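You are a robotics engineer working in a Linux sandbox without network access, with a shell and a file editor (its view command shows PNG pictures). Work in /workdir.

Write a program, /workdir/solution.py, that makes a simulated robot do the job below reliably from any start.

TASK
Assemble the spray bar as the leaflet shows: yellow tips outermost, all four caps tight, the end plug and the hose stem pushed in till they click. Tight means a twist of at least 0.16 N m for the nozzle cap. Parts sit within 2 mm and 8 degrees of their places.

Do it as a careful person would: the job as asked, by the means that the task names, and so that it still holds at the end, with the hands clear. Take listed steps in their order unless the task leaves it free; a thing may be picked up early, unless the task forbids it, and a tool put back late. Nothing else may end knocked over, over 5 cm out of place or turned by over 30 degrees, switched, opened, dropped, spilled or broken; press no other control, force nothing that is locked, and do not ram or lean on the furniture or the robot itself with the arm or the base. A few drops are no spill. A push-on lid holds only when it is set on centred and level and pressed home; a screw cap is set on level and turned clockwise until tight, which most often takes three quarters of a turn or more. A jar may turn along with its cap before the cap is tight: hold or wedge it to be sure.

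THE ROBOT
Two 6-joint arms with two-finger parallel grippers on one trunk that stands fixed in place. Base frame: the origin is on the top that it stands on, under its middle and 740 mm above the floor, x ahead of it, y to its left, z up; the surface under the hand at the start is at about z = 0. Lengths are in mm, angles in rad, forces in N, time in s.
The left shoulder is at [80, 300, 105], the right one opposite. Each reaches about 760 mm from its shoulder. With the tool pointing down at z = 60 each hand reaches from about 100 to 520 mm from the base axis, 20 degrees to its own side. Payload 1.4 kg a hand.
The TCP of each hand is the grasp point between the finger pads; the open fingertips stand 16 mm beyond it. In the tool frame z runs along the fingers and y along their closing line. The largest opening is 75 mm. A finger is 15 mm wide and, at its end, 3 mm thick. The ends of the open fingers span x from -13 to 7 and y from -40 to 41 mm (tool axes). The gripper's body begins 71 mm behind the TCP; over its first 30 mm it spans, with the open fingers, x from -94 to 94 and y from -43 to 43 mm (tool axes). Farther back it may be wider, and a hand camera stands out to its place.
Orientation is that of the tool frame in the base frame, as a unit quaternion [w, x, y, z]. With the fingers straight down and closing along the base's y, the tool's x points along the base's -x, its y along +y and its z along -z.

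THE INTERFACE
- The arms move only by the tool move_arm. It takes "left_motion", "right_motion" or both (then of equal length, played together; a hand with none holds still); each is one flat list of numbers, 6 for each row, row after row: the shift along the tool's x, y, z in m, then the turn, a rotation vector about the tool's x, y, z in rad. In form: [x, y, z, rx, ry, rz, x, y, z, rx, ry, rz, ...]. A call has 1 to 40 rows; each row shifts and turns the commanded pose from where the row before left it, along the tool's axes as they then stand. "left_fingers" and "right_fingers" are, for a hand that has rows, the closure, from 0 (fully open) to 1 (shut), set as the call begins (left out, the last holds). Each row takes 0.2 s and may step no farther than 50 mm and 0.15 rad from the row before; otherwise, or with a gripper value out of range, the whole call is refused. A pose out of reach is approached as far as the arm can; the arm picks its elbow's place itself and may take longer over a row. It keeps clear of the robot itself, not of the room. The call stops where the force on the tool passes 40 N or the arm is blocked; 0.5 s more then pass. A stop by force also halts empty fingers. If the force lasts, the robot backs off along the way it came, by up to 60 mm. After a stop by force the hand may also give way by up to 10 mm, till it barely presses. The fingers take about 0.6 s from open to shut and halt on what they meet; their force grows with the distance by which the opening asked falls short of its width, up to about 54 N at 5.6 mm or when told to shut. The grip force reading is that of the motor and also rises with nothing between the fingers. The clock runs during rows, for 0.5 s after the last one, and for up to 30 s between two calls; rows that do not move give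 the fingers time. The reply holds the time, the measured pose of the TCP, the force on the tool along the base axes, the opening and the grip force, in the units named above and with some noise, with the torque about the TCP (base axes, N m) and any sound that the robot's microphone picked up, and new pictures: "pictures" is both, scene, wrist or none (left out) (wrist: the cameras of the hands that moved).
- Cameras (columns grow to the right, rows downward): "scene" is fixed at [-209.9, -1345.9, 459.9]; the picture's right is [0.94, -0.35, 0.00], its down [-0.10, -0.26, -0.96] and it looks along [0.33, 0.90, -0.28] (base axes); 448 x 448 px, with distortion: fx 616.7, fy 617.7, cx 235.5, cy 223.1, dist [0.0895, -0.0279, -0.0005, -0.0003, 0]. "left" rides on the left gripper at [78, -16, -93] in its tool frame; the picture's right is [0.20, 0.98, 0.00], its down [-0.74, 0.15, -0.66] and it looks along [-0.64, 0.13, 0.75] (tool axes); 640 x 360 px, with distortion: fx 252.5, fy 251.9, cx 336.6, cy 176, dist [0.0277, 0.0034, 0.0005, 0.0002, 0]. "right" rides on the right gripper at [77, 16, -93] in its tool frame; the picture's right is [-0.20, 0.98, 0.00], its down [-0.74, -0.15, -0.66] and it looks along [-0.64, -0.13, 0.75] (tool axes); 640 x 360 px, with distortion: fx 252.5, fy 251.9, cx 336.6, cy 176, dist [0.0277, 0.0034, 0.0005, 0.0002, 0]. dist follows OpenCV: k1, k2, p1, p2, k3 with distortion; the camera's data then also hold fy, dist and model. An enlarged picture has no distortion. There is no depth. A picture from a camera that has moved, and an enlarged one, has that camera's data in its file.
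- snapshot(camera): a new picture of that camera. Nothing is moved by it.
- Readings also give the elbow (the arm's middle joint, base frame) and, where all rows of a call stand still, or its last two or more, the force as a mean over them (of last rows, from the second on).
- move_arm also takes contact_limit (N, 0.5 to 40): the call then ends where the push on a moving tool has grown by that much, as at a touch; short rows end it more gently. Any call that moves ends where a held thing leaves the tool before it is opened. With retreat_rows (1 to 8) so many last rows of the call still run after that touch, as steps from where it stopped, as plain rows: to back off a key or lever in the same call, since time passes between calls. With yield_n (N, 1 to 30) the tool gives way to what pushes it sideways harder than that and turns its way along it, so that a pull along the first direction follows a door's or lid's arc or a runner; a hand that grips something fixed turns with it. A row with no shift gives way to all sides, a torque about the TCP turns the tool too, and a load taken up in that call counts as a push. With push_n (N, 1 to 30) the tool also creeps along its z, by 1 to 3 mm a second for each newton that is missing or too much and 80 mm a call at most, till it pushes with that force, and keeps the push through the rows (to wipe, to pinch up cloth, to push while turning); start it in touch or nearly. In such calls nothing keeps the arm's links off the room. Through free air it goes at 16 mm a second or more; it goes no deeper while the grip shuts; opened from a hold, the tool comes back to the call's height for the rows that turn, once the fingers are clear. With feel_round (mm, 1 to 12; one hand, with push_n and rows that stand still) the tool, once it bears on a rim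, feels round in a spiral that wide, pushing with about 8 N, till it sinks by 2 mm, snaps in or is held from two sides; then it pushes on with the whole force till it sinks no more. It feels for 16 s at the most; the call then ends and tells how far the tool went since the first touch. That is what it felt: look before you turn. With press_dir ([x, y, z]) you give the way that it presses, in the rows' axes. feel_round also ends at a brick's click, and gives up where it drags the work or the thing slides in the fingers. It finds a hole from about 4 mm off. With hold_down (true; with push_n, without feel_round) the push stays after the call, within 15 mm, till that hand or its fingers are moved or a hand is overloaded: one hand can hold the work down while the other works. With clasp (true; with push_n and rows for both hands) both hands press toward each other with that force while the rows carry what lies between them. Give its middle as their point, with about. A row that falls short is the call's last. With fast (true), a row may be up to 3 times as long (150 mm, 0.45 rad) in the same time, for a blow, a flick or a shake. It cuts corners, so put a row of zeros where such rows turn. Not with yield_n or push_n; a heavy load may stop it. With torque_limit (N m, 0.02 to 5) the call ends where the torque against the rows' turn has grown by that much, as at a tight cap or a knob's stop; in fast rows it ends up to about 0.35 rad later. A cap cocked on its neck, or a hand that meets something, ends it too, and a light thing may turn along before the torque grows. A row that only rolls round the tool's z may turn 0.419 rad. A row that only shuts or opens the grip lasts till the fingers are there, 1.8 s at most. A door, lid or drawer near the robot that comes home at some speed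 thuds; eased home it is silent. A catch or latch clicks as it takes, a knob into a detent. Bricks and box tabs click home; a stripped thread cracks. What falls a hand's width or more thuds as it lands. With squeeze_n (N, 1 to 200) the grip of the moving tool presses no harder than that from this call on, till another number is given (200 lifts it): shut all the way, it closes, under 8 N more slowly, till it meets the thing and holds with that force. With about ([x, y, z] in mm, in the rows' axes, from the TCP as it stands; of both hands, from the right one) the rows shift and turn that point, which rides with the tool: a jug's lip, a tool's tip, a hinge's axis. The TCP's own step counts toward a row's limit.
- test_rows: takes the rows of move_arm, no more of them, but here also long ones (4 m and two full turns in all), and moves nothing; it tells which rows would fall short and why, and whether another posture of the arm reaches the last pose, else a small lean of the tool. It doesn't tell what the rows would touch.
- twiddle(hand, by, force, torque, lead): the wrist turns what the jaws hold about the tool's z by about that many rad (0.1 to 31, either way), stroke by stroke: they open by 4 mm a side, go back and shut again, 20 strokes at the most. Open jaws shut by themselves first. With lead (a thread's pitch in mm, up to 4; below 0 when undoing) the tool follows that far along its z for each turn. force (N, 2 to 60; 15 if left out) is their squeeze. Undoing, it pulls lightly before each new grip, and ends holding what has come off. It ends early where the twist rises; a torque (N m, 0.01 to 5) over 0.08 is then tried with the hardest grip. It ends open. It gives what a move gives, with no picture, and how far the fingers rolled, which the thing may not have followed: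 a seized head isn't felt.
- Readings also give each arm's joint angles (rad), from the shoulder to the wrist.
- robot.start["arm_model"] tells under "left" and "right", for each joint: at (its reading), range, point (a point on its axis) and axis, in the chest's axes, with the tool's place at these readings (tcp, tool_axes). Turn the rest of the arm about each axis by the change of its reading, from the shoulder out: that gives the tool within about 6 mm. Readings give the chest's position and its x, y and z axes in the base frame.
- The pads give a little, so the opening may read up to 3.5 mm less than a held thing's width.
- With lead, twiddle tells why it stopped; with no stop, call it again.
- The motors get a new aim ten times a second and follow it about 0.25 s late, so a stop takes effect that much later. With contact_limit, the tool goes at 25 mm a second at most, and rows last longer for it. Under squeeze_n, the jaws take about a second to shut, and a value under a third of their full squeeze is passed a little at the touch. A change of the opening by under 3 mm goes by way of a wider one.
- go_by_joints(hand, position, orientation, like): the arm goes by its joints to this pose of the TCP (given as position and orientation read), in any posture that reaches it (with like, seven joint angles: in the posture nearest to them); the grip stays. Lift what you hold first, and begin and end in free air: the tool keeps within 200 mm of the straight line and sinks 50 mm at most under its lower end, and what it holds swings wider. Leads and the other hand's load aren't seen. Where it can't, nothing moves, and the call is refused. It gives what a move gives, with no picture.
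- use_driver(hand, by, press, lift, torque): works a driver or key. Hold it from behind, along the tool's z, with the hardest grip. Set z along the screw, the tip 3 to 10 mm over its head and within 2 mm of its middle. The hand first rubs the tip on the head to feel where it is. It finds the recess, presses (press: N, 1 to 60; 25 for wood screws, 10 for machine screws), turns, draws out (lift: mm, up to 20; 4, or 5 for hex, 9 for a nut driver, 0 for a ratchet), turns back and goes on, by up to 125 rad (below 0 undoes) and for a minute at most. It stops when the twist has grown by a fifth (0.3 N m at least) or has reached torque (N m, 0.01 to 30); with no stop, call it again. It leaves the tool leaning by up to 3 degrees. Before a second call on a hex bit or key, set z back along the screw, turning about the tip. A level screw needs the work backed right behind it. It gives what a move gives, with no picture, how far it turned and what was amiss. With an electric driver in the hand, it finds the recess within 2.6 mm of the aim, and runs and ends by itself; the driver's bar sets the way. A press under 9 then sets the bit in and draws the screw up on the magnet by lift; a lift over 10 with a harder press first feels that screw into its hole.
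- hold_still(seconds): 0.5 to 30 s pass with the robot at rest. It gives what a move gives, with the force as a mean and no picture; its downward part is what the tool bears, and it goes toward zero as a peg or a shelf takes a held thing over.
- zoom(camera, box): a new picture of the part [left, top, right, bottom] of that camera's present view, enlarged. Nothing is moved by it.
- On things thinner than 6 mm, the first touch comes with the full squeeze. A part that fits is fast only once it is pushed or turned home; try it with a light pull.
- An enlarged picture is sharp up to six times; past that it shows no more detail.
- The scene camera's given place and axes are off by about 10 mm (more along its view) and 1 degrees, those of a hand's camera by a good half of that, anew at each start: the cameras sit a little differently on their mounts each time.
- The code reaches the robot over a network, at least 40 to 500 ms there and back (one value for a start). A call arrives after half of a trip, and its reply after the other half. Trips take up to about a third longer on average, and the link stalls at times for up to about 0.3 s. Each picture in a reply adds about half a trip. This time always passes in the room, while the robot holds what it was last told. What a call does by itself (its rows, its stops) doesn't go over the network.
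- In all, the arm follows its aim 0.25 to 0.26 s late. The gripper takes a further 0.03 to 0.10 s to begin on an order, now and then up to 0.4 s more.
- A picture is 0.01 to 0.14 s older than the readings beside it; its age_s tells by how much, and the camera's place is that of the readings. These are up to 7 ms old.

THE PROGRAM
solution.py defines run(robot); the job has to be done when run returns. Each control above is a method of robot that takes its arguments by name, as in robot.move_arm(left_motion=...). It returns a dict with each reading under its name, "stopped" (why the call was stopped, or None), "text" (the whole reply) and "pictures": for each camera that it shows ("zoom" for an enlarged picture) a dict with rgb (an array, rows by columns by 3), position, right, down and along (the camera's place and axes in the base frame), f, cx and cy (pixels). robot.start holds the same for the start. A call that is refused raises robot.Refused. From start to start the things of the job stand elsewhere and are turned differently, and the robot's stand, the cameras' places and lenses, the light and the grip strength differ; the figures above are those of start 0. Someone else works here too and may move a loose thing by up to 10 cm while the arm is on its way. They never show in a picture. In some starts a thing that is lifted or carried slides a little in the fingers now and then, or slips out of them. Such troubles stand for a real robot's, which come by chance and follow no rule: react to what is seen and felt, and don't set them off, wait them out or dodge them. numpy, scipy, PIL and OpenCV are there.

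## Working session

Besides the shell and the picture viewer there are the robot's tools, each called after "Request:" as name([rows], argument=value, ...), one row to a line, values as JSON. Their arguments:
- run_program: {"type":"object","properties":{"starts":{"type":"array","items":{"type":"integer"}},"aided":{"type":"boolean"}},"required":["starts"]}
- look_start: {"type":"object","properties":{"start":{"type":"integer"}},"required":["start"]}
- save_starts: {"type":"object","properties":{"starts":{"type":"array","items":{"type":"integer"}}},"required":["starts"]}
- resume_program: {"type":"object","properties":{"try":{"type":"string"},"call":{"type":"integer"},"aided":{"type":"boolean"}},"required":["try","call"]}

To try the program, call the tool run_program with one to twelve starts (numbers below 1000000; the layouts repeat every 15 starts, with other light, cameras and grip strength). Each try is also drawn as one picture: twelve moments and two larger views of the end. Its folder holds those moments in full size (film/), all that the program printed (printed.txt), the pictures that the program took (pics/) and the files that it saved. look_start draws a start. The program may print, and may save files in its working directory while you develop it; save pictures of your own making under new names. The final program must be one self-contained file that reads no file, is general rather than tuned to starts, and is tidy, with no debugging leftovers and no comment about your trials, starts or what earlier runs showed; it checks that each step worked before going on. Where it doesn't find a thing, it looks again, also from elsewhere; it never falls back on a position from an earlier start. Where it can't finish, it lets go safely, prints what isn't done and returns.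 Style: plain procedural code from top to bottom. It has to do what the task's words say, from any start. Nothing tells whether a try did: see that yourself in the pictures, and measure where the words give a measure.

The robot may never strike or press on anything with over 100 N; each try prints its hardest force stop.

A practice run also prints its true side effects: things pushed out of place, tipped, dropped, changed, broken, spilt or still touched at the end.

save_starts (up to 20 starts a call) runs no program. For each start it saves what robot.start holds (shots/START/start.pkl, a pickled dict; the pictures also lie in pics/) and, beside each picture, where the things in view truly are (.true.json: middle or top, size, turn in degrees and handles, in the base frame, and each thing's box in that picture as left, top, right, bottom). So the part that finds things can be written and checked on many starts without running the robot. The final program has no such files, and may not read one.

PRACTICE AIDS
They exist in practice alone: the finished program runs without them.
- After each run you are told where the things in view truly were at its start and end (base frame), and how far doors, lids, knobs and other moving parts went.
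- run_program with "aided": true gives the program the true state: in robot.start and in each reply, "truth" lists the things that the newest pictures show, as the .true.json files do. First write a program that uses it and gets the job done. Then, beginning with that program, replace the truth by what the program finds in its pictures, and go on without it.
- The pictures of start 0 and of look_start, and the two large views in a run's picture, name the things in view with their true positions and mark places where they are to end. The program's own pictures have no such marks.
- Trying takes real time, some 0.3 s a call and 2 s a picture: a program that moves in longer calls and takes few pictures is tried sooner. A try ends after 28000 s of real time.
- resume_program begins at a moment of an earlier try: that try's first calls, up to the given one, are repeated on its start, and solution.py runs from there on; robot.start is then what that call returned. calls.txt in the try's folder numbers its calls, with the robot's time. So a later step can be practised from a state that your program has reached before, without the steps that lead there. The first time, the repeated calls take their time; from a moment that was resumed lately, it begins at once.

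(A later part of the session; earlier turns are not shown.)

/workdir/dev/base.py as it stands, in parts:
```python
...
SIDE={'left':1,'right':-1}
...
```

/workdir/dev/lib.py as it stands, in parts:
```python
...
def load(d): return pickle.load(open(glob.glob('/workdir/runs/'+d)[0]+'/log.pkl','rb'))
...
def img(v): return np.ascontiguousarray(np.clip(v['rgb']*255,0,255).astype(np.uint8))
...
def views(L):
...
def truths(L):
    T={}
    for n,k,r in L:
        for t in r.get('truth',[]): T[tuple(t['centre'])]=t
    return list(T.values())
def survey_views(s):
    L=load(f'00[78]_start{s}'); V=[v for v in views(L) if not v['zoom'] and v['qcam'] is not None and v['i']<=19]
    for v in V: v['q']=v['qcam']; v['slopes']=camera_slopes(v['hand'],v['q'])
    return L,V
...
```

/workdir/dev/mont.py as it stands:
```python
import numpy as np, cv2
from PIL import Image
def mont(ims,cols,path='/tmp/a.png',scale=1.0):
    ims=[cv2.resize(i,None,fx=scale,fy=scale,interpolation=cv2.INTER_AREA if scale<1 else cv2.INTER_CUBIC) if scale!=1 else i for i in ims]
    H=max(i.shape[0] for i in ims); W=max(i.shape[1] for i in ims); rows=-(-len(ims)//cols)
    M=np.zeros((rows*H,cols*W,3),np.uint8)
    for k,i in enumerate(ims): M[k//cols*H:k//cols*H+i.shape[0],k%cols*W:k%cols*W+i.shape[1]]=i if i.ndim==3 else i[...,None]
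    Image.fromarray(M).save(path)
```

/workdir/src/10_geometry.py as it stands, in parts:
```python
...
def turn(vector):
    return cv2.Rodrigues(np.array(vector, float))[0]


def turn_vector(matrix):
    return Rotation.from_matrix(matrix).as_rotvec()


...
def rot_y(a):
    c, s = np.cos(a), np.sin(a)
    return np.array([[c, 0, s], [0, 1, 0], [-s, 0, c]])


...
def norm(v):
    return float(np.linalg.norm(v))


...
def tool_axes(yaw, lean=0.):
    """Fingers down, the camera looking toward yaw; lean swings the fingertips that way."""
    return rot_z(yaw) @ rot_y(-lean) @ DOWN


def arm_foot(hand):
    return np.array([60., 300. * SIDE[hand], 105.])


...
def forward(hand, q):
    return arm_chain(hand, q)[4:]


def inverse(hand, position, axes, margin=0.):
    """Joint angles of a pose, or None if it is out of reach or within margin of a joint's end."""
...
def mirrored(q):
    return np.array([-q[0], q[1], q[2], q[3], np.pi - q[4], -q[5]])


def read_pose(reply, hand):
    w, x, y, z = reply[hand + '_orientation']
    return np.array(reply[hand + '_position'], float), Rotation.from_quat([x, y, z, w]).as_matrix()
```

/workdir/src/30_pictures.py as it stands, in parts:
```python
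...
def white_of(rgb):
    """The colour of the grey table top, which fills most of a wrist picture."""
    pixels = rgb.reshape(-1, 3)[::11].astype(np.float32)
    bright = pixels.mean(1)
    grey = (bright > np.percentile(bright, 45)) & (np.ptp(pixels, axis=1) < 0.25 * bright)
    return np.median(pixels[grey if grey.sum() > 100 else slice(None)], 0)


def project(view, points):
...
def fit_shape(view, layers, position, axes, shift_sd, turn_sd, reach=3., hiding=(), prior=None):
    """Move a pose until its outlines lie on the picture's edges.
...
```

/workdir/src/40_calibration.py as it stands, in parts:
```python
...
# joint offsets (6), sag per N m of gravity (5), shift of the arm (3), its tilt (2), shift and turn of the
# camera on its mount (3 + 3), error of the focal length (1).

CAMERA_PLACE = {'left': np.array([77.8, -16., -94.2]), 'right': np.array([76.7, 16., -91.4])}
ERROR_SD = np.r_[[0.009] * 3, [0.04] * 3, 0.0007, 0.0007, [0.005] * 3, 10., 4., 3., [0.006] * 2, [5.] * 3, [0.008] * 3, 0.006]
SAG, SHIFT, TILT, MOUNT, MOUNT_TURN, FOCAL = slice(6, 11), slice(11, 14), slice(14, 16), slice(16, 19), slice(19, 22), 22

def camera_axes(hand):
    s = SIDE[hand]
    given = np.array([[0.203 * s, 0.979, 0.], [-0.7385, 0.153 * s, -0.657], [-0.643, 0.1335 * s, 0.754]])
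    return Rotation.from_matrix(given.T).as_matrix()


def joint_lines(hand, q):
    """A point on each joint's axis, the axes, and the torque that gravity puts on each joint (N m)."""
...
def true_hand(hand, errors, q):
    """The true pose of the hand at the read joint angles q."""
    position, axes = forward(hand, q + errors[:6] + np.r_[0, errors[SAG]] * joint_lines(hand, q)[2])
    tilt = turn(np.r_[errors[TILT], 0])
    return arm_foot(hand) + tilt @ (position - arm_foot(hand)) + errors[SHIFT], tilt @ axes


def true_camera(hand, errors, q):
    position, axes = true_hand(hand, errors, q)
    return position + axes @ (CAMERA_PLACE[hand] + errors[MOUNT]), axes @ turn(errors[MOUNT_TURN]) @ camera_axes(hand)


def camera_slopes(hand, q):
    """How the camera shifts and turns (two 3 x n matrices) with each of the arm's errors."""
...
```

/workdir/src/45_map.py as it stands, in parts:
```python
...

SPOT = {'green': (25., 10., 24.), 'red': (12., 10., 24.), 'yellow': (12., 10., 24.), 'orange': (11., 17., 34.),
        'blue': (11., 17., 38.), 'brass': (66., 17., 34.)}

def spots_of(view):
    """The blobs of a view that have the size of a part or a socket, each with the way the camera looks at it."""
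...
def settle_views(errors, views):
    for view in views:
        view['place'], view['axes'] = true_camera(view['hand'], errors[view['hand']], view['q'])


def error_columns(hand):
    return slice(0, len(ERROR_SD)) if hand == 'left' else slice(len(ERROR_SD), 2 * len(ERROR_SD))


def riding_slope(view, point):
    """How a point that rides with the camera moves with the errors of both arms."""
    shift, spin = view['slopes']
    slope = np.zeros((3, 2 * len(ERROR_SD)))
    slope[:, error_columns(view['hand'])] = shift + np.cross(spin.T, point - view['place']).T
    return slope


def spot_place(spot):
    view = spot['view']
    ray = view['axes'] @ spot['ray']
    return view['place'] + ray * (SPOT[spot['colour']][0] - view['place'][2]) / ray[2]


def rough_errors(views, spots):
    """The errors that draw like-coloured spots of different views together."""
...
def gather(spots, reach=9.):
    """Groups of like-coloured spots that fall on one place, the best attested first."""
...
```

View /tmp/m.png

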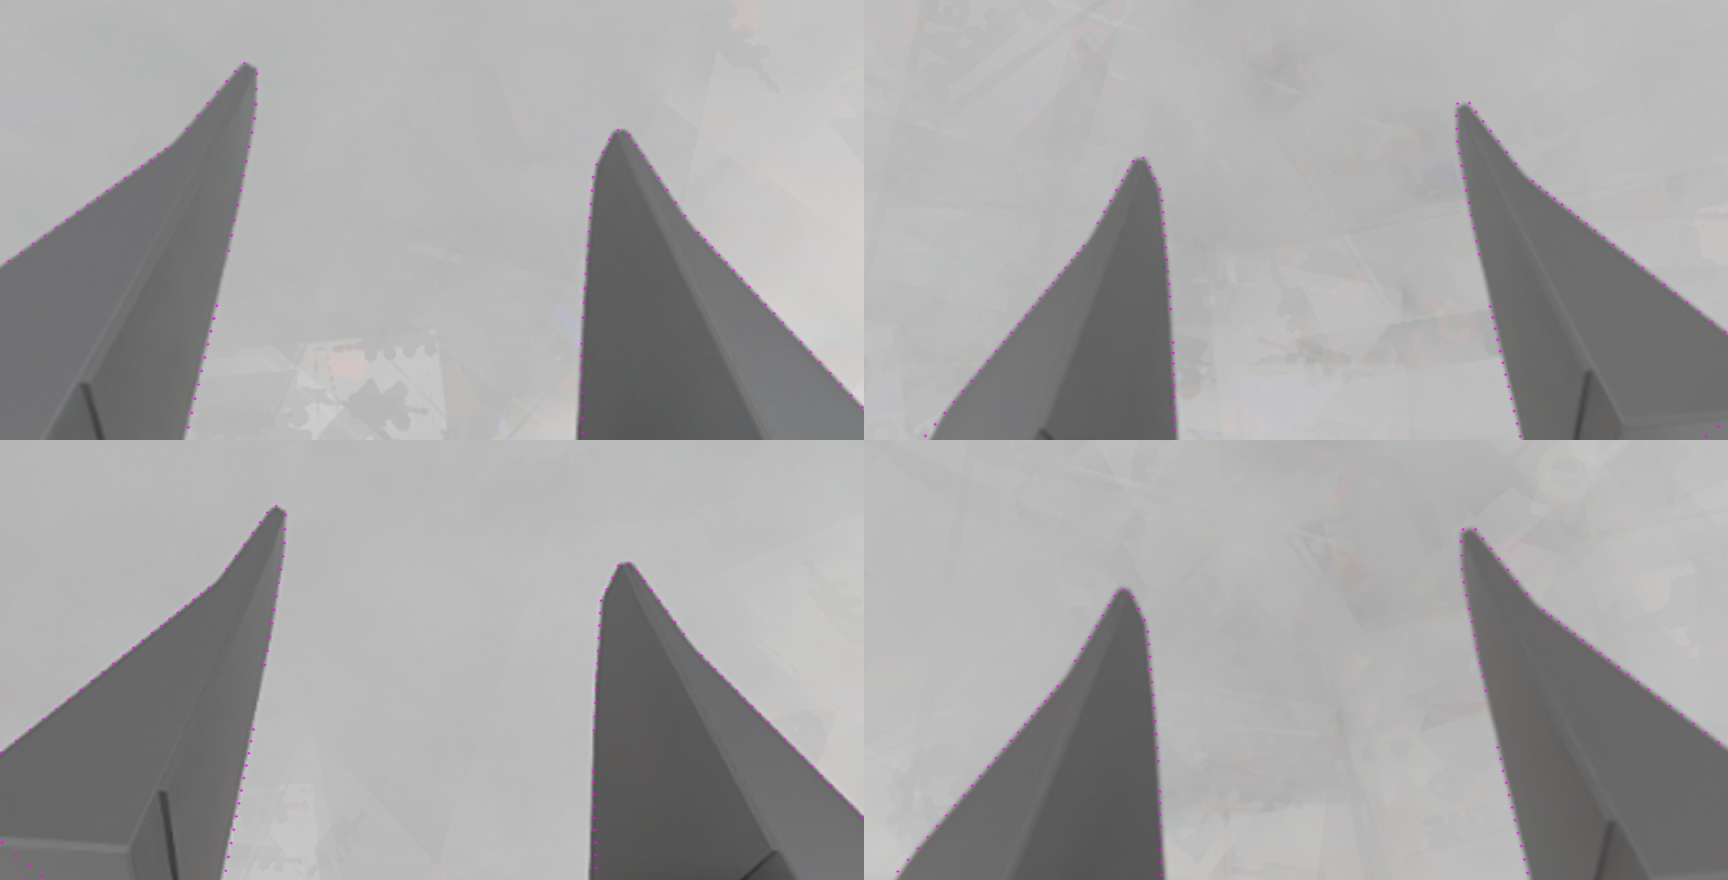

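```bash
cd /workdir && cat > /tmp/a.py <<'E'
exec(open('/workdir/dev/lib.py').read())
for s in range(0,15,2):
    r=pickle.load(open(f'/workdir/shots/{s}/start.pkl','rb'))
    o=[]
    for h in SIDE:
        p,R=read_pose(r,h); c=r['pictures'][h]; A=np.array([c['right'],c['down'],c['along']]).T
        o+=[R.T@(c['position']-p),np.degrees(turn_vector(R.T@A@camera_axes(h).T)),round(c['f'],1),c['cx'],c['cy']]
    print(s,*o, np.array(r['arm_model']['left']['joints'][0]['point']) if 'joints' in r['arm_model']['left'] else '', r['chest position'])
print(r['text'][:1500])
E
python /tmp/a.py
```

```text
0 [ 76.89 -15.33 -94.58] [-0.07  0.09  0.  ] 252.5 336.6 176.0 [ 76.5   15.77 -90.35] [-0.02  0.06  0.05] 252.5 336.6 176.0  [0.1, 0.0, 105.0]
2 [ 77.97 -15.28 -94.14] [-0.04 -0.01  0.  ] 252.5 336.6 176.0 [ 77.48  15.72 -91.36] [-0.03  0.09  0.06] 252.5 336.6 176.0  [-0.1, -0.1, 104.9]
4 [ 78.06 -16.22 -94.21] [-0.08  0.13 -0.01] 252.5 336.6 176.0 [ 76.97  16.26 -92.29] [0.05 0.1  0.04] 252.5 336.6 176.0  [0.1, 0.0, 105.2]
6 [ 77.   -15.03 -94.07] [0.04 0.1  0.1 ] 252.5 336.6 176.0 [ 77.77  16.06 -91.52] [0.07 0.13 0.08] 252.5 336.6 176.0  [-0.0, -0.1, 104.9]
8 [ 78.05 -17.08 -94.18] [ 0.02 -0.03 -0.1 ] 252.5 336.6 176.0 [ 77.13  16.22 -91.57] [-0.09  0.1  -0.06] 252.5 336.6 176.0  [-0.1, 0.0, 105.0]
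10 [ 77.78 -15.27 -94.42] [ 0.04  0.07 -0.05] 252.5 336.6 176.0 [ 77.27  15.72 -91.57] [ 0.13  0.01 -0.08] 252.5 336.6 176.0  [0.1, -0.1, 105.0]
12 [ 78.81 -16.46 -94.17] [-0.07 -0.02 -0.  ] 252.5 336.6 176.0 [ 77.01  16.07 -91.17] [ 0.03  0.05 -0.03] 252.5 336.6 176.0  [-0.0, -0.0, 105.0]
14 [ 78.2  -16.47 -94.26] [-0.18  0.06 -0.03] 252.5 336.6 176.0 [ 76.95  16.36 -91.69] [-0.03  0.05 -0.03] 252.5 336.6 176.0  [-0.0, 0.1, 105.0]
time_s: 0.0
left_position: [398.0, 296.6, 107.3]
left_orientation: [-0.01, 0.0, 1.0, -0.003]
left_force: [-1.3, -0.6, -0.1]
left_moment: [0.01, 0.0, 0.02]
left_width: 75.1
left_finger_force: 0.1
left_joint angles: [0.007, 0.45, 0.0, 1.346, 1.367, 1.566, 0.007]
left_elbow: [195.6, 297.3, 345.2]
right_position: [397.0, -296.8, 118.9]
right_orientation: [-0.018, 0.0, 1.0, 0.003]
right_force: [-0.3, 0.1, -0.6]
right_moment: [-0.01, -0.01, 0.04]
right_width: 74.9
right_finger_force: 0.0
right_joint angles: [0.007, 0.464, 0.0, 1.283, 1.433, 1.566, 0.007]
right_elbow: [198.9, -299.0, 340.4]
chest position: [-0.0, 0.1, 105.0]
chest axes: [[1.0, 0.0, 0.0], [0.0, 1.0, 0.0], [0.0, 0.0, 1.0]]
```

```bash
cd /workdir && cat > /tmp/a.py <<'E'
exec(open('/workdir/dev/lib.py').read())
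for s in (2,5):
  L=load(f'007_start{s}')
  for h in SIDE:
    o=[]
    for n,k,r in L:
        if h in r.get('pictures',{}):
            p,R=read_pose(r,h); c=r['pictures'][h]; A=np.array([c['right'],c['down'],c['along']]).T
            q=np.array(r[h+'_joint angles'])[[0,1,3,4,5,6]]
            if h=='left': q=mirrored(q)
            pf,Rf=forward(h,q)
            o.append(np.r_[R.T@(c['position']-p),np.degrees(turn_vector(R.T@A@camera_axes(h).T)),Rf.T@(c['position']-pf),np.degrees(turn_vector(Rf.T@A@camera_axes(h).T)),p-pf])
    o=np.array(o); print(s,h,o.mean(0),'\n     sd',o.std(0))
    if s==2 and h=='left': print(o[:8])
print(L[3][2]['text'])
E
python /tmp/a.py
```

```text
2 left [ 78.03 -16.05 -94.4   -0.01   0.01   0.03  78.06 -15.98 -94.29  -0.01   0.01   0.05   0.02  -0.01  -0.09] 
     sd [0.58 0.77 0.34 0.05 0.04 0.05 0.54 0.72 0.43 0.03 0.05 0.05 0.29 0.17 0.29]
[[ 77.97 -15.28 -94.14  -0.04  -0.01   0.    78.14 -15.24 -94.36  -0.01   0.02   0.    -0.21  -0.     0.17]
 [ 78.06 -15.82 -94.45  -0.03   0.05  -0.04  78.39 -15.88 -94.06  -0.02   0.11   0.15  -0.46  -0.07  -0.51]
 [ 78.46 -16.08 -94.54  -0.05   0.02   0.11  78.32 -16.15 -94.53  -0.    -0.08   0.11  -0.08  -0.35   0.07]
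 [ 77.98 -17.34 -94.26   0.1    0.03  -0.02  78.17 -17.31 -94.07   0.04   0.03   0.03   0.22   0.07  -0.03]
 [ 78.74 -16.97 -94.3    0.07  -0.03   0.04  78.74 -16.83 -93.65   0.03   0.05   0.04   0.46   0.35  -0.52]
 [ 78.91 -16.74 -93.86  -0.06   0.06   0.01  78.79 -16.5  -93.44  -0.01  -0.05   0.05   0.16  -0.1   -0.39]
 [ 78.83 -16.05 -93.75  -0.06   0.05  -0.03  79.03 -15.69 -93.78  -0.     0.04   0.1    0.     0.12   0.11]
 [ 77.56 -15.03 -94.54   0.02  -0.04   0.04  77.86 -14.97 -94.31  -0.01   0.04  -0.01  -0.42   0.06  -0.38]]
2 right [ 76.75  15.96 -91.37  -0.02   0.01   0.03  76.78  16.   -91.36  -0.03   0.03   0.03   0.07  -0.02  -0.01] 
     sd [0.72 0.27 0.3  0.04 0.04 0.05 0.67 0.31 0.34 0.05 0.05 0.05 0.21 0.24 0.28]
5 left [ 77.95 -16.22 -94.22   0.06  -0.03  -0.06  77.87 -16.27 -94.17   0.04  -0.    -0.08  -0.02  -0.02  -0.08] 
     sd [0.41 0.62 0.28 0.06 0.07 0.05 0.44 0.67 0.32 0.07 0.07 0.04 0.23 0.18 0.25]
5 right [ 76.89  16.02 -91.74   0.04   0.02  -0.08  76.84  15.99 -91.62   0.02   0.01  -0.1   -0.06   0.05  -0.11] 
     sd [0.44 0.3  0.28 0.09 0.08 0.04 0.46 0.25 0.23 0.06 0.06 0.06 0.28 0.15 0.22]
time_s: 10.5
left_position: [417.1, 176.1, 149.3]
left_orientation: [0.079, 0.591, 0.795, 0.109]
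left_force: [-1.5, -0.1, -0.6]
left_mean force: [-3.92, 1.99, -1.84]
left_moment: [0.0, 0.0, 0.01]
left_width: 75.0
left_finger_force: 0.0
left_joint angles: [0.501, 0.342, 0.0, 1.354, 1.255, 1.765, -0.796]
left_elbow: [158.9, 246.5, 353.9]
right_position: [322.2, -443.6, 261.9]
right_orientation: [-0.038, 0.918, 0.253, 0.302]
right_force: [-1.8, 0.9, -0.7]
right_mean force: [-0.78, 0.36, -1.34]
right_moment: [0.02, 0.01, -0.03]
right_width: 74.9
right_finger_force: 0.1
right_joint angles: [-0.951, -0.098, 0.0, 1.597, 1.485, 0.97, 1.702]
right_elbow: [60.1, -297.2, 369.2]
left joints allow a turn about the tool's z of: [1.222, -2.967]
right joints allow a turn about the tool's z of: [0.175, -4.014]
chest position: [0.1, 0.0, 105.1]
chest axes: [[1.0, 0.0, 0.0], [0.0, 1.0, 0.0], [0.0, 0.0, 1.0]]
```

```bash
cd /workdir && cat > /tmp/a.py <<'E'
exec(open('/workdir/dev/lib.py').read())
print('max z tool-down for radius (rows) and roll (cols)')
for lean in (0,0.05,0.1,0.2):
  print('lean',lean, [0,30,60,90,110])
  for r in (120,160,200,280,340,380,400,410,420,440,460,480):
    o=[]
    for roll in np.radians([0,30,60,90,110]):
        zs=[z for z in range(10,330,4) if inverse('right',np.array([60+r,-300.,z]),rot_y(-lean)@tool_axes(roll),0.01) is not None]
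        o.append('%3d-%3d'%(min(zs),max(zs)) if zs else '   -   ')
    print(r,*o)
E
python /tmp/a.py
```

```text
max z tool-down for radius (rows) and roll (cols)
lean 0 [0, 30, 60, 90, 110]
120  10-154  10-154  10-146  10-134  10-126
160  10-170  10-166  10-162  10-154  10-150
200  10-174  10-174  10-174  10-170  10-162
280  10-170  10-170  10-174  10-174  10-174
340  10-150  10-150  10-158  10-166  10-170
380  10-126  10-130  10-138  10-150  10-158
400  10-110  10-114  10-126  10-138  10-146
410  10- 98  10-102  10-118  10-134  10-142
420  10- 90  10- 94  10-110  10-126  10-134
440  10- 62  10- 70  10- 90  10-110  10-122
460  10- 30  10- 38  10- 62  10- 90  10-106
480    -       -     10- 30  10- 66  10- 86
lean 0.05 [0, 30, 60, 90, 110]
120  10-162  10-158  10-154  10-142  10-130
160  10-174  10-174  10-170  10-162  10-158
200  10-186  10-182  10-182  10-178  10-174
280  10-182  10-182  10-186  10-190  10-190
340  10-162  10-166  10-174  10-178  10-186
380  10-142  10-146  10-154  10-166  10-174
400  10-126  10-130  10-142  10-158  10-166
410  10-118  10-122  10-134  10-150  10-158
420  10-110  10-114  10-126  10-146  10-154
440  10- 86  10- 94  10-110  10-130  10-142
460  10- 58  10- 66  10- 86  10-114  10-126
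480  10- 14  10- 30  10- 58  10- 90  10-110
lean 0.1 [0, 30, 60, 90, 110]
120  10-166  10-166  10-158  10-150  10-138
160  10-186  10-182  10-178  10-174  10-166
200  10-194  10-194  10-190  10-190  10-186
280  10-194  10-194  10-198  10-202  10-202
340  10-178  10-182  10-186  10-194  10-198
380  10-158  10-162  10-170  10-182  10-190
400  10-146  10-150  10-158  10-174  10-182
410  10-138  10-142  10-154  10-170  10-178
420  10-126  10-134  10-146  10-162  10-174
440  10-106  10-114  10-130  10-150  10-162
460  10- 82  10- 90  10-110  10-134  10-146
480  10- 46  10- 58  10- 82  10-114  10-130
lean 0.2 [0, 30, 60, 90, 110]
120  10-182  10-178  10-174  10-162  10-150
160  10-202  10-202  10-198  10-190  10-182
200  10-214  10-214  10-214  10-210  10-206
280  10-218  10-222  10-222  10-226  10-230
340  10-206  10-210  10-218  10-226  10-230
380  10-190  10-194  10-202  10-214  10-222
400  10-178  10-182  10-194  10-206  10-218
410  10-170  10-178  10-190  10-202  10-214
420  10-162  10-170  10-182  10-198  10-210
440  10-146  10-154  10-170  10-186  10-198
460  10-126  10-134  10-150  10-174  10-186
480  10- 98  10-106  10-130  10-158  10-174
```

```bash
cd /workdir && cat > src/20_shapes.py <<'E'


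# ---------------------------------------------------------------- shapes
# A shape is a list of convex pieces, each a cloud of points; z runs along the part's axis.

def round_piece(*rings, sides=40, phase=0.):
    a = phase + np.arange(sides) * 2 * np.pi / sides
    return np.vstack([np.c_[r * np.cos(a), r * np.sin(a), np.full(sides, float(z))] for r, z in rings])


def box_piece(x, y, z):
    return np.array([[a, b, c] for a in x for b in y for c in z], float)


FINGER = ((16., 5.4, -6.25, 2.8), (-12.9, 7., -28.2, 6.7), (-58., 8., -51., 24.5))  # z, front, back, thickness


def finger_shape(opening):
    cuts = [np.array([(front, 0, z), (back, 0, z), (front, thick, z), (back, 2.8, z)]) + [0, opening / 2, 0]
            for z, front, back, thick in FINGER]
    return [np.vstack(cuts[k:k + 2]) * [1, side, 1] for k in (0, 1) for side in (-1, 1)]
E
cat >> src/45_map.py <<'E'


def sighting(view, point, info):
    """A point as that view sees it: its place and its information matrix in the camera's axes."""
    return dict(hand=view['hand'], q=view['q'], slopes=view['slopes'], point=(point - view['place']) @ view['axes'],
                info=view['axes'].T @ info @ view['axes'])


def mark_of(group):
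    """A landmark from a group of spots."""
    colour, sightings = group[0]['colour'], []
    for spot in group:
        place, view = spot_place(spot), spot['view']
        sd = np.hypot(0.6, 0.002 * norm(place - view['place'])) * (1 if colour in ('green', 'red', 'yellow') else 2.5)
        ray = view['axes'] @ spot['ray']
        sightings.append(sighting(view, place, (np.eye(3) - np.outer(ray, ray)) / sd ** 2))
    return dict(colour=colour, position=np.median([spot_place(spot) for spot in group], 0), height=SPOT[colour][0],
                height_sd=4. if colour == 'brass' else 1., sightings=sightings)


def adjust(job, rounds):
    """Improve the arms' errors and the landmarks together, from all sightings."""
    size = 2 * len(ERROR_SD)
    for _ in range(rounds):
        errors = np.r_[job['errors']['left'], job['errors']['right']]
        weight = np.concatenate([1 / job['prior'][hand][1] ** 2 for hand in SIDE])
        normal, pull = np.diag(weight), weight * (np.concatenate([job['prior'][hand][0] for hand in SIDE]) - errors)
        cameras, steps = {}, []
        for mark in job['marks']:
            sink = (mark['height'] - mark['position'][2]) / mark['height_sd']
            own = np.diag([1e-4, 1e-4, 1 / mark['height_sd'] ** 2 / (1 + sink * sink / 9) ** 2 + 1e-4])
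            own_pull, cross = own @ UP * sink * mark['height_sd'], np.zeros((size, 3))
            for seen in mark['sightings']:
                if id(seen['q']) not in cameras:
                    cameras[id(seen['q'])] = true_camera(seen['hand'], job['errors'][seen['hand']], seen['q'])
                place, axes = cameras[id(seen['q'])]
                miss, info = place + axes @ seen['point'] - mark['position'], axes @ seen['info'] @ axes.T
                info = info / (1 + miss @ info @ miss / 9) ** 2
                slope = riding_slope(dict(seen, place=place), mark['position'])
                normal, pull = normal + slope.T @ info @ slope, pull - slope.T @ info @ miss
                own, own_pull, cross = own + info, own_pull + info @ miss, cross + slope.T @ info
            mark['spread'] = np.linalg.inv(own)
            normal, pull = normal - cross @ mark['spread'] @ cross.T, pull + cross @ mark['spread'] @ own_pull
            steps.append((own_pull, cross))
        change = np.linalg.solve(normal, pull)
        job['errors'] = {hand: (errors + change)[error_columns(hand)] for hand in SIDE}
        for mark, (own_pull, cross) in zip(job['marks'], steps):
            mark['position'] = mark['position'] + mark['spread'] @ (own_pull + cross.T @ change)


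def measure_mount(job, hand, views):
    """Find the camera's true place on the hand from the outline of the open fingers, which all views share."""
    errors = job['errors'][hand]
    place, axes = CAMERA_PLACE[hand] + errors[MOUNT], turn(errors[MOUNT_TURN]) @ camera_axes(hand)
    steady = np.percentile([view['rgb'] for view in views if view['hand'] == hand], 75, axis=0).astype(np.float32)
    view = dict(views[0], rgb=steady, place=place, axes=axes, cache={})
    rail = [box_piece((-100, 12), (-90, 90), (-70, -45))]
    fit = fit_shape(view, [(finger_shape(75.), 'black')], np.zeros(3), np.eye(3), 4., 0.004, 8., rail)
    if fit['match'] > 0.7:
        mean, sd = job['prior'][hand]
        mean[MOUNT], sd[MOUNT] = fit['axes'].T @ (place - fit['position']) - CAMERA_PLACE[hand], 0.5
        mean[MOUNT_TURN], sd[MOUNT_TURN] = turn_vector(fit['axes'].T @ turn(errors[MOUNT_TURN])), 0.003
    return fit['match']
E
python - <<'E'
s=open('/workdir/src/40_calibration.py').read()
s=s.replace("[0.008] * 3, 0.006]","[0.008] * 3]").replace("SAG, SHIFT, TILT, MOUNT, MOUNT_TURN, FOCAL = slice(6, 11), slice(11, 14), slice(14, 16), slice(16, 19), slice(19, 22), 22","SAG, SHIFT, TILT, MOUNT, MOUNT_TURN = slice(6, 11), slice(11, 14), slice(14, 16), slice(16, 19), slice(19, 22)").replace(", error of the focal length (1).",".")
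open('/workdir/src/40_calibration.py','w').write(s)
E
cat >> dev/lib.py <<'E'
def mapped(s):
    L,V=survey_views(s); S=[x for v in V for x in spots_of(v)]
    job=dict(errors=rough_errors(V,S),prior={h:(np.zeros(len(ERROR_SD)),ERROR_SD.copy()) for h in SIDE}); settle_views(job['errors'],V)
    job['marks']=[mark_of(g) for g in gather(S) if len(g)>1]
    adjust(job,3); job['m']=[measure_mount(job,h,V) for h in SIDE]; adjust(job,6); settle_views(job['errors'],V)
    return L,V,job
E
cat > /tmp/a.py <<'E'
exec(open('/workdir/dev/lib.py').read())
F=pickle.load(open('/tmp/fing.pkl','rb')); E=[]; Z={}
for s in range(15):
    t=time.time(); L,V,job=mapped(s); t=time.time()-t
    T=truths(L); X=np.array([t['centre'] for t in T]); er=[]
    for m in job['marks']:
        d=np.linalg.norm(X[:,:2]-m['position'][:2],axis=1); Z.setdefault(m['colour'],[]).append(m['position'][2])
        if m['colour'] in ('green','red','yellow') and d.min()<14: er.append((m['position']-X[d.argmin()])[:2])
    B=np.array(sorted([m['position'] for m in job['marks'] if m['colour']=='brass' and len(m['sightings'])>3],key=lambda p:p[1]))
    print(s,'%.1fs'%t,np.round(job['m'],2),np.mean(er,0),np.std(er,0),[(job['errors'][h]-F[s,h]['e'][:22])[MOUNT].round(1) for h in SIDE],np.diff(B[:,1]),B[:,2])
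    E+=[job['errors'][h] for h in SIDE]
print({k:np.percentile(v,[25,50,75]).round(1) for k,v in Z.items()})
E=np.array(E)*np.r_[[57.3]*11,1,1,1,57.3,57.3,1,1,1,57.3,57.3,57.3]
print('meanL',E[::2].mean(0));print('meanR',E[1::2].mean(0)); print('sdL',E[::2].std(0));print('sdR',E[1::2].std(0))
E
python /tmp/a.py
```

```text
0 2.0s [1. 1.] [9.53 3.21] [1.56 0.71] [array([-0.4,  0.2,  3.1]), array([-0.9, -0.7, -0.3])] [78.16 77.69 78.14] [65.89 65.83 65.41 64.57]
1 2.0s [1.   0.97] [-0.93  2.02] [0.58 0.48] [array([-1.3, -0.9,  4.9]), array([ 0.1, -0.6,  1.9])] [77.49 78.26 77.62] [64.83 64.21 64.31 64.07]
2 1.8s [0.96 0.96] [-0.92  1.34] [0.54 0.32] [array([ 0.7, -0.4,  3. ]), array([ 0.6, -0.1,  1.1])] [77.79 78.01 77.38] [64.82 64.44 64.17 63.51]
3 1.8s [1. 1.] [-9.73 -1.93] [1.31 0.43] [array([-0.7, -0.5,  4.4]), array([ 1.3, -1.2, -1.9])] [77.65 78.03 77.98] [65.58 65.19 65.58 63.94]
4 2.0s [1. 1.] [-3.13  0.84] [0.8  0.66] [array([-1.6, -0.3,  1.6]), array([ 2.1,  0.1, -0.1])] [77.86 78.11 78.02] [65.44 65.2  64.35 64.27]
5 2.0s [1. 1.] [2.57 1.23] [1.14 1.14] [array([-0.6,  0.2,  5.5]), array([-0.3, -1. ,  1.2])] [77.83 77.52 77.59] [65.13 64.21 64.08 62.77]
6 2.0s [1.   0.96] [-2.23  2.8 ] [0.51 0.54] [array([-0.6,  0. ,  4. ]), array([ 0.3, -0.5,  2.5])] [78.15 78.   78.24] [64.79 64.94 64.46 63.77]
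7 2.0s [1. 1.] [-8.37  0.17] [0.8  0.49] [array([-0.9,  1.3,  2.6]), array([ 0.8, -0.6,  0.4])] [77.8  78.69 76.54] [64.91 64.59 63.3  63.41]
8 1.8s [1. 1.] [-4.01 -1.05] [4.   0.89] [array([-0.9,  0.3,  1. ]), array([ 1.3, -1.3,  0.7])] [77.67 77.05 77.76] [65.39 65.16 65.6  66.19]
9 1.9s [1. 1.] [-0.91 -2.14] [1.08 0.43] [array([0.3, 0. , 1.3]), array([-0.2, -1. ,  0.4])] [77.79 77.85 78.59] [65.67 64.09 64.79 64.13]
10 2.0s [1. 1.] [ 2.76 -1.84] [0.43 0.22] [array([-0.1, -0.5,  2.8]), array([0. , 0.1, 1.6])] [78.45 77.13 77.99] [64.56 64.28 64.82 64.48]
11 2.1s [1. 1.] [-9.2 -0. ] [0.92 0.42] [array([0.2, 0. , 2. ]), array([-0.5, -0.7,  1.6])] [78.29 77.95 78.12] [64.87 64.04 64.62 62.32]
12 2.0s [1. 1.] [ 7.97 -6.38] [1.4  1.11] [array([-0.4, -0.5,  3.4]), array([-0.1, -0.1,  0.9])] [77.71 77.44 78.38] [62.54 63.97 63.3  62.44]
13 1.9s [1. 1.] [1.34 0.3 ] [0.93 0.55] [array([-1.5,  0.6,  3.7]), array([ 1.5, -0.4,  0.1])] [77.63 78.02 76.85] [65.08 64.91 64.16 63.62]
14 1.8s [0.96 0.96] [-7.27 -0.95] [0.48 0.56] [array([0. , 0. , 2.8]), array([ 1.4, -0.9, -0.1])] [78.04 77.68 77.63] [65.1  65.4  65.14 65.16]
{'green': array([25.3, 25.9, 26.5]), 'brass': array([64.1, 64.6, 65.2]), 'orange': array([10.5, 10.7, 10.9]), 'yellow': array([11.2, 11.6, 11.9]), 'red': array([11.2, 11.5, 11.9]), 'blue': array([10.8, 10.9, 11. ])}
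meanL [-0.07  0.23 -0.   -0.58 -0.43  0.01  0.01 -0.   -0.03  0.36 -0.   -3.52 -0.99  0.18  0.   -0.25 -2.22 -0.86  3.19  0.23 -0.37  0.04]
meanR [ 0.01  0.39  0.06  1.01 -0.07 -0.56  0.02  0.    0.08  0.19 -0.    3.52  0.99  0.79 -0.23 -0.42  0.66  0.28 -2.5  -0.31 -0.35 -0.1 ]
sdL [0.19 0.14 0.16 1.95 1.22 1.81 0.02 0.01 0.05 0.09 0.01 5.57 1.29 1.02 0.17 0.17 4.99 4.44 5.71 0.31 0.23 0.25]
sdR [0.21 0.19 0.17 1.4  0.95 2.53 0.02 0.01 0.07 0.11 0.   5.57 1.29 1.27 0.13 0.21 5.18 3.52 5.66 0.34 0.46 0.2 ]
```

```bash
cd /workdir && sed -i "s/'green': (25., 10., 24.), 'red': (12., 10., 24.), 'yellow': (12., 10., 24.)/'green': (26., 10., 24.), 'red': (11.5, 10., 24.), 'yellow': (11.5, 10., 24.)/; s/'brass': (66., 17., 34.)/'brass': (64.5, 17., 34.)/" src/45_map.py && cat > src/50_motion.py <<'E'


# ---------------------------------------------------------------- moving and looking

def call(job, control, **arguments):
    job['reply'] = getattr(job['robot'], control)(**arguments)
    return job['reply']


def joints_now(job, hand):
    return inverse(hand, *read_pose(job['reply'], hand), -1.)


def hand_pose(job, hand):
    return true_hand(hand, job['errors'][hand], joints_now(job, hand))


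def joints_for(job, hand, position, axes, margin=0.02):
    """The readings at which the hand truly has that pose, or None if it is out of reach."""
    errors = job['errors'][hand]
    level = turn(np.r_[errors[TILT], 0]).T
    q = inverse(hand, arm_foot(hand) + level @ (position - errors[SHIFT] - arm_foot(hand)), level @ axes, -0.2)
    if q is None:
        return None
    q = q - errors[:6]
    if np.any(q < JOINT_LOW + margin) or np.any(q > JOINT_HIGH - margin):
        return None
    return q - np.r_[0, errors[SAG]] * joint_lines(hand, q)[2]


def rows_along(hand, path):
    poses = [forward(hand, q) for q in path]
    return np.array([np.r_[a[1].T @ (b[0] - a[0]) / 1000, turn_vector(a[1].T @ b[1])] for a, b in zip(poses, poses[1:])])


def sweep(hand, start, end, count=1):
    """Joint angles from start to end, easing in and out, in steps that make allowed rows."""
    while True:
        share = np.linspace(0, 1, count + 1)[:, None]
        path = start + (end - start) * (0.5 * share + 0.25 - 0.25 * np.cos(np.pi * share))
        rows = rows_along(hand, path)
        excess = max(np.linalg.norm(rows[:, :3], axis=1).max() / 0.045, np.linalg.norm(rows[:, 3:], axis=1).max() / 0.14)
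        if excess <= 1:
            return list(path)
        count = max(count + 1, int(count * excess))


def play(job, paths, rest=2, pictures='none', **options):
    """Take each hand along its joint angles, then let it come to rest."""
    rows = {hand: np.vstack([rows_along(hand, path), np.zeros((rest, 6))]) for hand, path in paths.items()}
    count = max(map(len, rows.values()))
    for first in range(0, count, 40):
        motions = {hand + '_motion': np.vstack([r, np.zeros((count - len(r), 6))])[first:first + 40].ravel().tolist()
                   for hand, r in rows.items()}
        reply = call(job, 'move_arm', pictures=pictures if first + 40 >= count else 'none', **motions, **options)
        if reply['stopped']:
            break
    return reply


def view_of(job, hand, picture, white=None):
    """A picture, white-balanced, with the true pose of the camera that took it."""
    given = Rotation.from_matrix(np.array([picture['right'], picture['down'], picture['along']], float).T).as_matrix()
    axes = given @ camera_axes(hand).T
    q = inverse(hand, np.array(picture['position'], float) - axes @ CAMERA_PLACE[hand], axes, -1.)
    white = white_of(picture['rgb']) if white is None else white
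    view = dict(hand=hand, q=q, slopes=camera_slopes(hand, q), white=white, cache={},
                rgb=picture['rgb'].astype(np.float32) * np.float32(0.6 / white),
                f=np.array([picture['f'], picture.get('fy', picture['f'])], float),
                centre=np.array([picture['cx'], picture['cy']], float), dist=np.array(picture.get('dist', np.zeros(5)), float))
    settle_views(job['errors'], [view])
    return view


def camera_now(job, hand):
    place, axes = true_camera(hand, job['errors'][hand], joints_now(job, hand))
    return dict(job['lens'][hand], place=place, axes=axes)


def close_up(job, hand, points, border=6.):
    """An enlarged view of these points, with a border in mm around them."""
    camera = camera_now(job, hand)
    pixels = project(camera, points)
    half = np.ptp(pixels, axis=0) / 2 + border * camera['f'][0] / norm(np.mean(points, 0) - camera['place'])
    half = np.clip(max(half[0], half[1] * 16 / 9), 54, 320) * np.array([1, 9 / 16])
    middle = np.clip((pixels.min(0) + pixels.max(0)) / 2, half, [640, 360] - half)
    reply = job['robot'].zoom(camera=hand, box=[int(round(v)) for v in np.r_[middle - half, middle + half]])
    return view_of(job, hand, reply['pictures']['zoom'], camera['white'])
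E
cat > src/60_survey.py <<'E'


# ---------------------------------------------------------------- survey
# Joint angles of the right arm; the left arm takes their mirror images, half a round later.

RAISED = np.array([0, 0.2, 1.35, 1.45, HALF, 0])
PARKED = np.array([-0.7, -0.3, 1.7, 1.45, HALF, 0])
ROUND = np.array([(-1.5, -0.1, 1.6, 1.48, HALF - 0.6, 1.7), (-0.95, -0.1, 1.6, 1.48, HALF - 0.6, 1.7),
                  (-0.4, -0.1, 1.6, 1.48, HALF - 0.6, 1.7), (0.1, -0.1, 1.6, 1.48, HALF - 0.6, 1.7),
                  (0.55, -0.1, 1.6, 1.48, HALF - 0.6, 1.7), (0.95, -0.35, 1.9, 1.48, HALF - 0.45, 1.5),
                  (0.9, -0.35, 1.95, 1.45, HALF, 0.5), (0.6, 0.1, 1.6, 1.35, HALF, 0),
                  (0.5, 0.35, 1.35, 1.25, HALF + 0.2, -0.8), (0.9, 0.1, 1.6, 1.3, HALF + 0.6, -1.7),
                  (0.4, 0.1, 1.6, 1.3, HALF + 0.6, -1.7), (-0.2, -0.3, 1.9, 1.45, HALF + 0.55, -1.6),
                  (-0.7, -0.3, 1.9, 1.45, HALF + 0.55, -1.6), (-0.3, 0., 1.6, 1.4, HALF, 0)])


def sided(hand, q):
    return q if hand == 'right' else mirrored(q)


def swing_both(job, goals, pictures='none'):
    count = max(len(sweep(hand, joints_now(job, hand), q)) for hand, q in goals.items()) - 1
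    return play(job, {hand: sweep(hand, joints_now(job, hand), q, count) for hand, q in goals.items()}, 3, pictures)


def look_round(job):
    views = []
    swing_both(job, {hand: RAISED for hand in SIDE})
    for right, left in zip(ROUND, np.roll(ROUND, len(ROUND) // 2, 0)):
        reply = swing_both(job, {'right': right, 'left': mirrored(left)}, 'wrist')
        views += [view_of(job, hand, reply['pictures'][hand]) for hand in SIDE]
    swing_both(job, {hand: sided(hand, PARKED) for hand in SIDE})
    return views


def calibrate(job, views):
    spots = [spot for view in views for spot in spots_of(view)]
    job['errors'] = rough_errors(views, spots)
    settle_views(job['errors'], views)
    job['marks'] = [mark_of(group) for group in gather(spots) if len(group) > 1]
    adjust(job, 3)
    for hand in SIDE:
        measure_mount(job, hand, views)
        own = [view for view in views if view['hand'] == hand]
        job['lens'][hand] = dict(own[0], white=np.median([view['white'] for view in own], 0), cache={})
    adjust(job, 6)
    settle_views(job['errors'], views)


def new_job(robot):
    return dict(robot=robot, reply=robot.start, lens={}, marks=[], errors={hand: np.zeros(len(ERROR_SD)) for hand in SIDE},
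                prior={hand: (np.zeros(len(ERROR_SD)), ERROR_SD.copy()) for hand in SIDE})
E
cat > dev/build.sh <<'E'
#!/bin/bash
# usage: build.sh [experiment.py]
cd /workdir; cat src/*.py > solution.py
if [ -n "$1" ]; then cat dev/logger.py "$1" >> solution.py; fi
python -c "compile(open('/workdir/solution.py').read(),'s','exec')" && wc -l solution.py
E
chmod +x dev/build.sh
cat > dev/logger.py <<'E'

import pickle, traceback, time
np.set_printoptions(precision=2, suppress=True, linewidth=170)
class Log:
    def __init__(s,robot): s.r=robot; s.log=[('start',{},robot.start)]; s.start=robot.start; s.Refused=robot.Refused
    def __getattr__(s,n):
        f=getattr(s.r,n)
        def g(**k):
            r=f(**k); s.log.append((n,k,r)); return r
        return g
def slim(job):
    out={k:v for k,v in job.items() if k not in ('robot','reply','views')}
    return out
def run(robot):
    robot=Log(robot); job=new_job(robot)
    try: main(job)
    except Exception: print(traceback.format_exc()[-1500:])
    finally:
        pickle.dump(robot.log,open('log.pkl','wb')); pickle.dump(slim(job),open('job.pkl','wb'))
E
cat > dev/e1.py <<'E'
def goto(job,h,p,R,**k):
    q=joints_for(job,h,np.array(p,float),R)
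    if q is None: print('unreachable',p); return None
    return play(job,{h:sweep(h,joints_now(job,h),q)},**k)
def main(job):
    V=look_round(job); calibrate(job,V)
    B=np.array(sorted([m['position'] for m in job['marks'] if m['colour']=='brass' and len(m['sightings'])>3],key=lambda p:p[1])); print(B)
    def shot(h,X,off,yaw,lean,half=18):
        goto(job,h,X+[0,0,110],tool_axes(yaw,0.5)) 
        if goto(job,h,X+off,tool_axes(yaw,lean),pictures='wrist',rest=3): close_up(job,h,np.array([X+[0,0,half],X-[0,0,half]]),8)
    h='right'; S=B[0]+[0,0,2]
    for yaw,lean,off in ((0.3,0.2,(0,0,60)),(0.3,0.2,(0,0,32)),(1.4,0.2,(0,0,40)),(-1.0,0.1,(0,0,40)),(0.2,0.7,(-10,0,30)),(0.3,0.0,(50,10,50))):
        shot(h,S,np.array(off),yaw,lean)
    P=B[0]+[0,-40,-24]
    for yaw,lean,off in ((1.57,0.2,(0,-25,50)),(1.57,0.6,(0,-35,20)),(-1.4,0.1,(0,-25,50)),(0,0.2,(0,-10,60)),(0,0.7,(-20,-10,40))):
        shot(h,P,np.array(off),yaw,lean,20)
    goto(job,h,S+[0,0,110],tool_axes(0.3,0.5)); goto(job,h,S+[0,0,50],tool_axes(0.3,0.2))
    for i in range(4):
        r=call(job,'move_arm',right_motion=[0.]*12); print('zero',hand_pose(job,h)[0]-S,r['right_mean force'])
    for i in range(2):
        r=call(job,'hold_still',seconds=0.5); print('hold',hand_pose(job,h)[0]-S,r['right_force'])
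    for d in ((1,0,0),(1,0,0),(1,0,0),(-1,0,0),(-1,0,0),(-1,0,0),(0,1,0),(0,1,0),(0,1,0),(0,-1,0),(0,-1,0),(0,-1,0),(0,0,-10),(0,0,-10),(0,0,10),(0,0,10)):
        p,R=hand_pose(job,h); call(job,'move_arm',right_motion=list(R.T@d/1000)+[0.]*15); print(d,hand_pose(job,h)[0]-p)
        close_up(job,h,np.array([S+[0,0,18],S-[0,0,18]]),8)
    goto(job,h,S+[0,0,110],tool_axes(0.3,0.5)); swing_both(job,{h:PARKED})
    h='left'; S=B[3]+[0,0,2]
    for yaw,lean,off in ((-0.7,0.2,(0,0,60)),(-0.7,0.2,(0,0,32)),(0.6,0.2,(0,0,40)),(-1.57,0.2,(0,0,40))):
        shot(h,S,np.array(off),yaw,lean)
    P=B[3]+[0,40,-24]
    for yaw,lean,off in ((-1.57,0.2,(0,25,50)),(-1.57,0.6,(0,35,20)),(0,0.2,(0,10,60)),(0,0.7,(-20,10,40))):
        shot(h,P,np.array(off),yaw,lean,20)
    goto(job,h,S+[0,0,110],tool_axes(-0.7,0.5)); swing_both(job,{h:mirrored(PARKED)})
E
dev/build.sh dev/e1.py
```

```text
698 solution.py
```

Request:
run_program(starts=[7], aided=true)

```text
start 7: the program ran to its end; ended at 246 s after 116 calls; force stops 0; side effects: none; picture: runs/009_start7/film.png
truly, at the start (base frame, mm): tip filter middle [463.0, -80.0, 15.0], turned -7.0 degrees; spray tip middle [430.0, -232.0, 11.0], turned 43.0 degrees; tip filter middle [274.0, -59.0, 15.0], turned -130.0 degrees; spray tip middle [248.0, 107.0, 11.0], turned 116.0 degrees; tip filter middle [127.0, -110.0, 15.0], turned -11.0 degrees; spray tip middle [293.0, -123.0, 11.0], turned -55.0 degrees; tip filter middle [122.0, 49.0, 15.0], turned -163.0 degrees; spray tip middle [61.0, -151.0, 11.0], turned 108.0 degrees; nozzle cap middle [462.0, 285.0, 11.0], turned -74.0 degrees; nozzle cap middle [163.0, -37.0, 11.0], turned 130.0 degrees; end plug middle [242.0, 258.0, 10.0], turned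 -88.0 degrees; hose stem middle [510.0, -279.0, 10.0], turned 162.0 degrees; spray bar leaflet middle [610.0, -17.0, 133.0], turned -92.0 degrees
truly, at the end (base frame, mm): tip filter middle [463.0, -80.0, 15.0], turned -7.0 degrees; spray tip middle [430.0, -232.0, 11.0], turned 43.0 degrees; tip filter middle [274.0, -59.0, 15.0], turned -130.0 degrees; spray tip middle [248.0, 107.0, 11.0], turned 116.0 degrees; tip filter middle [127.0, -110.0, 15.0], turned -11.0 degrees; spray tip middle [293.0, -123.0, 11.0], turned -55.0 degrees; tip filter middle [122.0, 49.0, 15.0], turned -163.0 degrees; spray tip middle [61.0, -151.0, 11.0], turned 108.0 degrees; nozzle cap middle [462.0, 285.0, 11.0], turned -74.0 degrees; nozzle cap middle [163.0, -37.0, 11.0], turned 130.0 degrees; nozzle cap middle [281.0, -378.0, 11.0], turned -95.0 degrees; nozzle cap middle [510.0, -412.0, 11.0], turned 69.0 degrees; end plug middle [242.0, 258.0, 10.0], turned -88.0 degrees; hose stem middle [510.0, -279.0, 10.0], turned 162.0 degrees; clear strainer dome middle [230.0, -760.0, 29.0], turned -90.0 degrees; blue ring nut middle [320.0, -740.0, 9.0], turned -90.0 degrees
[[ 331.1  -176.77   64.43]
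 [ 331.4   -98.98   64.49]
 [ 332.18  -20.05   63.07]
 [ 332.48   56.55   63.42]]
unreachable [ 331.1  -216.77  150.43]
zero [-0.    1.56 50.62] [-1.49, -0.62, -0.62]
zero [ 0.1   1.56 50.62] [-1.51, -0.07, -0.98]
zero [ 0.1   1.56 50.62] [-1.69, -0.23, -0.94]
zero [ 0.1   1.56 50.62] [-1.41, -0.47, -0.82]
hold [ 0.1   1.56 50.72] [-1.5, 0.8, -0.2]
hold [ 0.2   1.56 50.72] [-1.3, 0.1, -1.3]
(1, 0, 0) [ 0.68 -0.77 -0.82]
(1, 0, 0) [-0.1   0.29 -0.47]
(1, 0, 0) [ 1.3   0.2  -0.18]
(-1, 0, 0) [-0.  -0.1  0.2]
(-1, 0, 0) [-0.1  0.1 -0. ]
(-1, 0, 0) [-0.7  -0.2  -0.18]
(0, 1, 0) [-0.19  0.38 -0.03]
(0, 1, 0) [-0.38  0.86 -0.21]
(0, 1, 0) [-0.19  0.5  -0.01]
(0, -1, 0) [ 0.08 -0.58 -0.1 ]
(0, -1, 0) [-0.01 -0.28  0.13]
(0, -1, 0) [ 0.28 -1.07  0.08]
(0, 0, -10) [-0.33 -0.16 -8.9 ]
(0, 0, -10) [-0.22  0.34 -8.84]
(0, 0, 10) [-0.78 -0.36  6.56]
(0, 0, 10) [ 0.81 -0.41  9.2 ]
```

```bash
cd /workdir && cat >> dev/lib.py <<'E'
def loadjob(d):
    L=load(d); job=pickle.load(open(glob.glob('/workdir/runs/'+d)[0]+'/job.pkl','rb')); V=[]
    for i,(n,k,r) in enumerate(L):
        for c,p in r.get('pictures',{}).items():
            h=k['camera'] if c=='zoom' else c
            if h=='scene': continue
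            v=view_of(job,h,p,job['lens'][h]['white'] if h in job['lens'] and i>17 else None); v.update(i=i,zoom=c=='zoom'); V.append(v)
    return L,V,job
def label(im,t): cv2.putText(im,str(t),(5,22),0,0.7,(255,0,255),2); return im
E
cat > /tmp/a.py <<'E'
exec(open('/workdir/dev/lib.py').read())
L,V,job=loadjob('009_start7'); Z=[v for v in V if v['zoom']]; Z=Z[:11]+Z[27:]
mont([label(img(v),v['i']) for v in Z],4,'/tmp/m.png',0.75)
E
python /tmp/a.py
```

```text
(no output)
```

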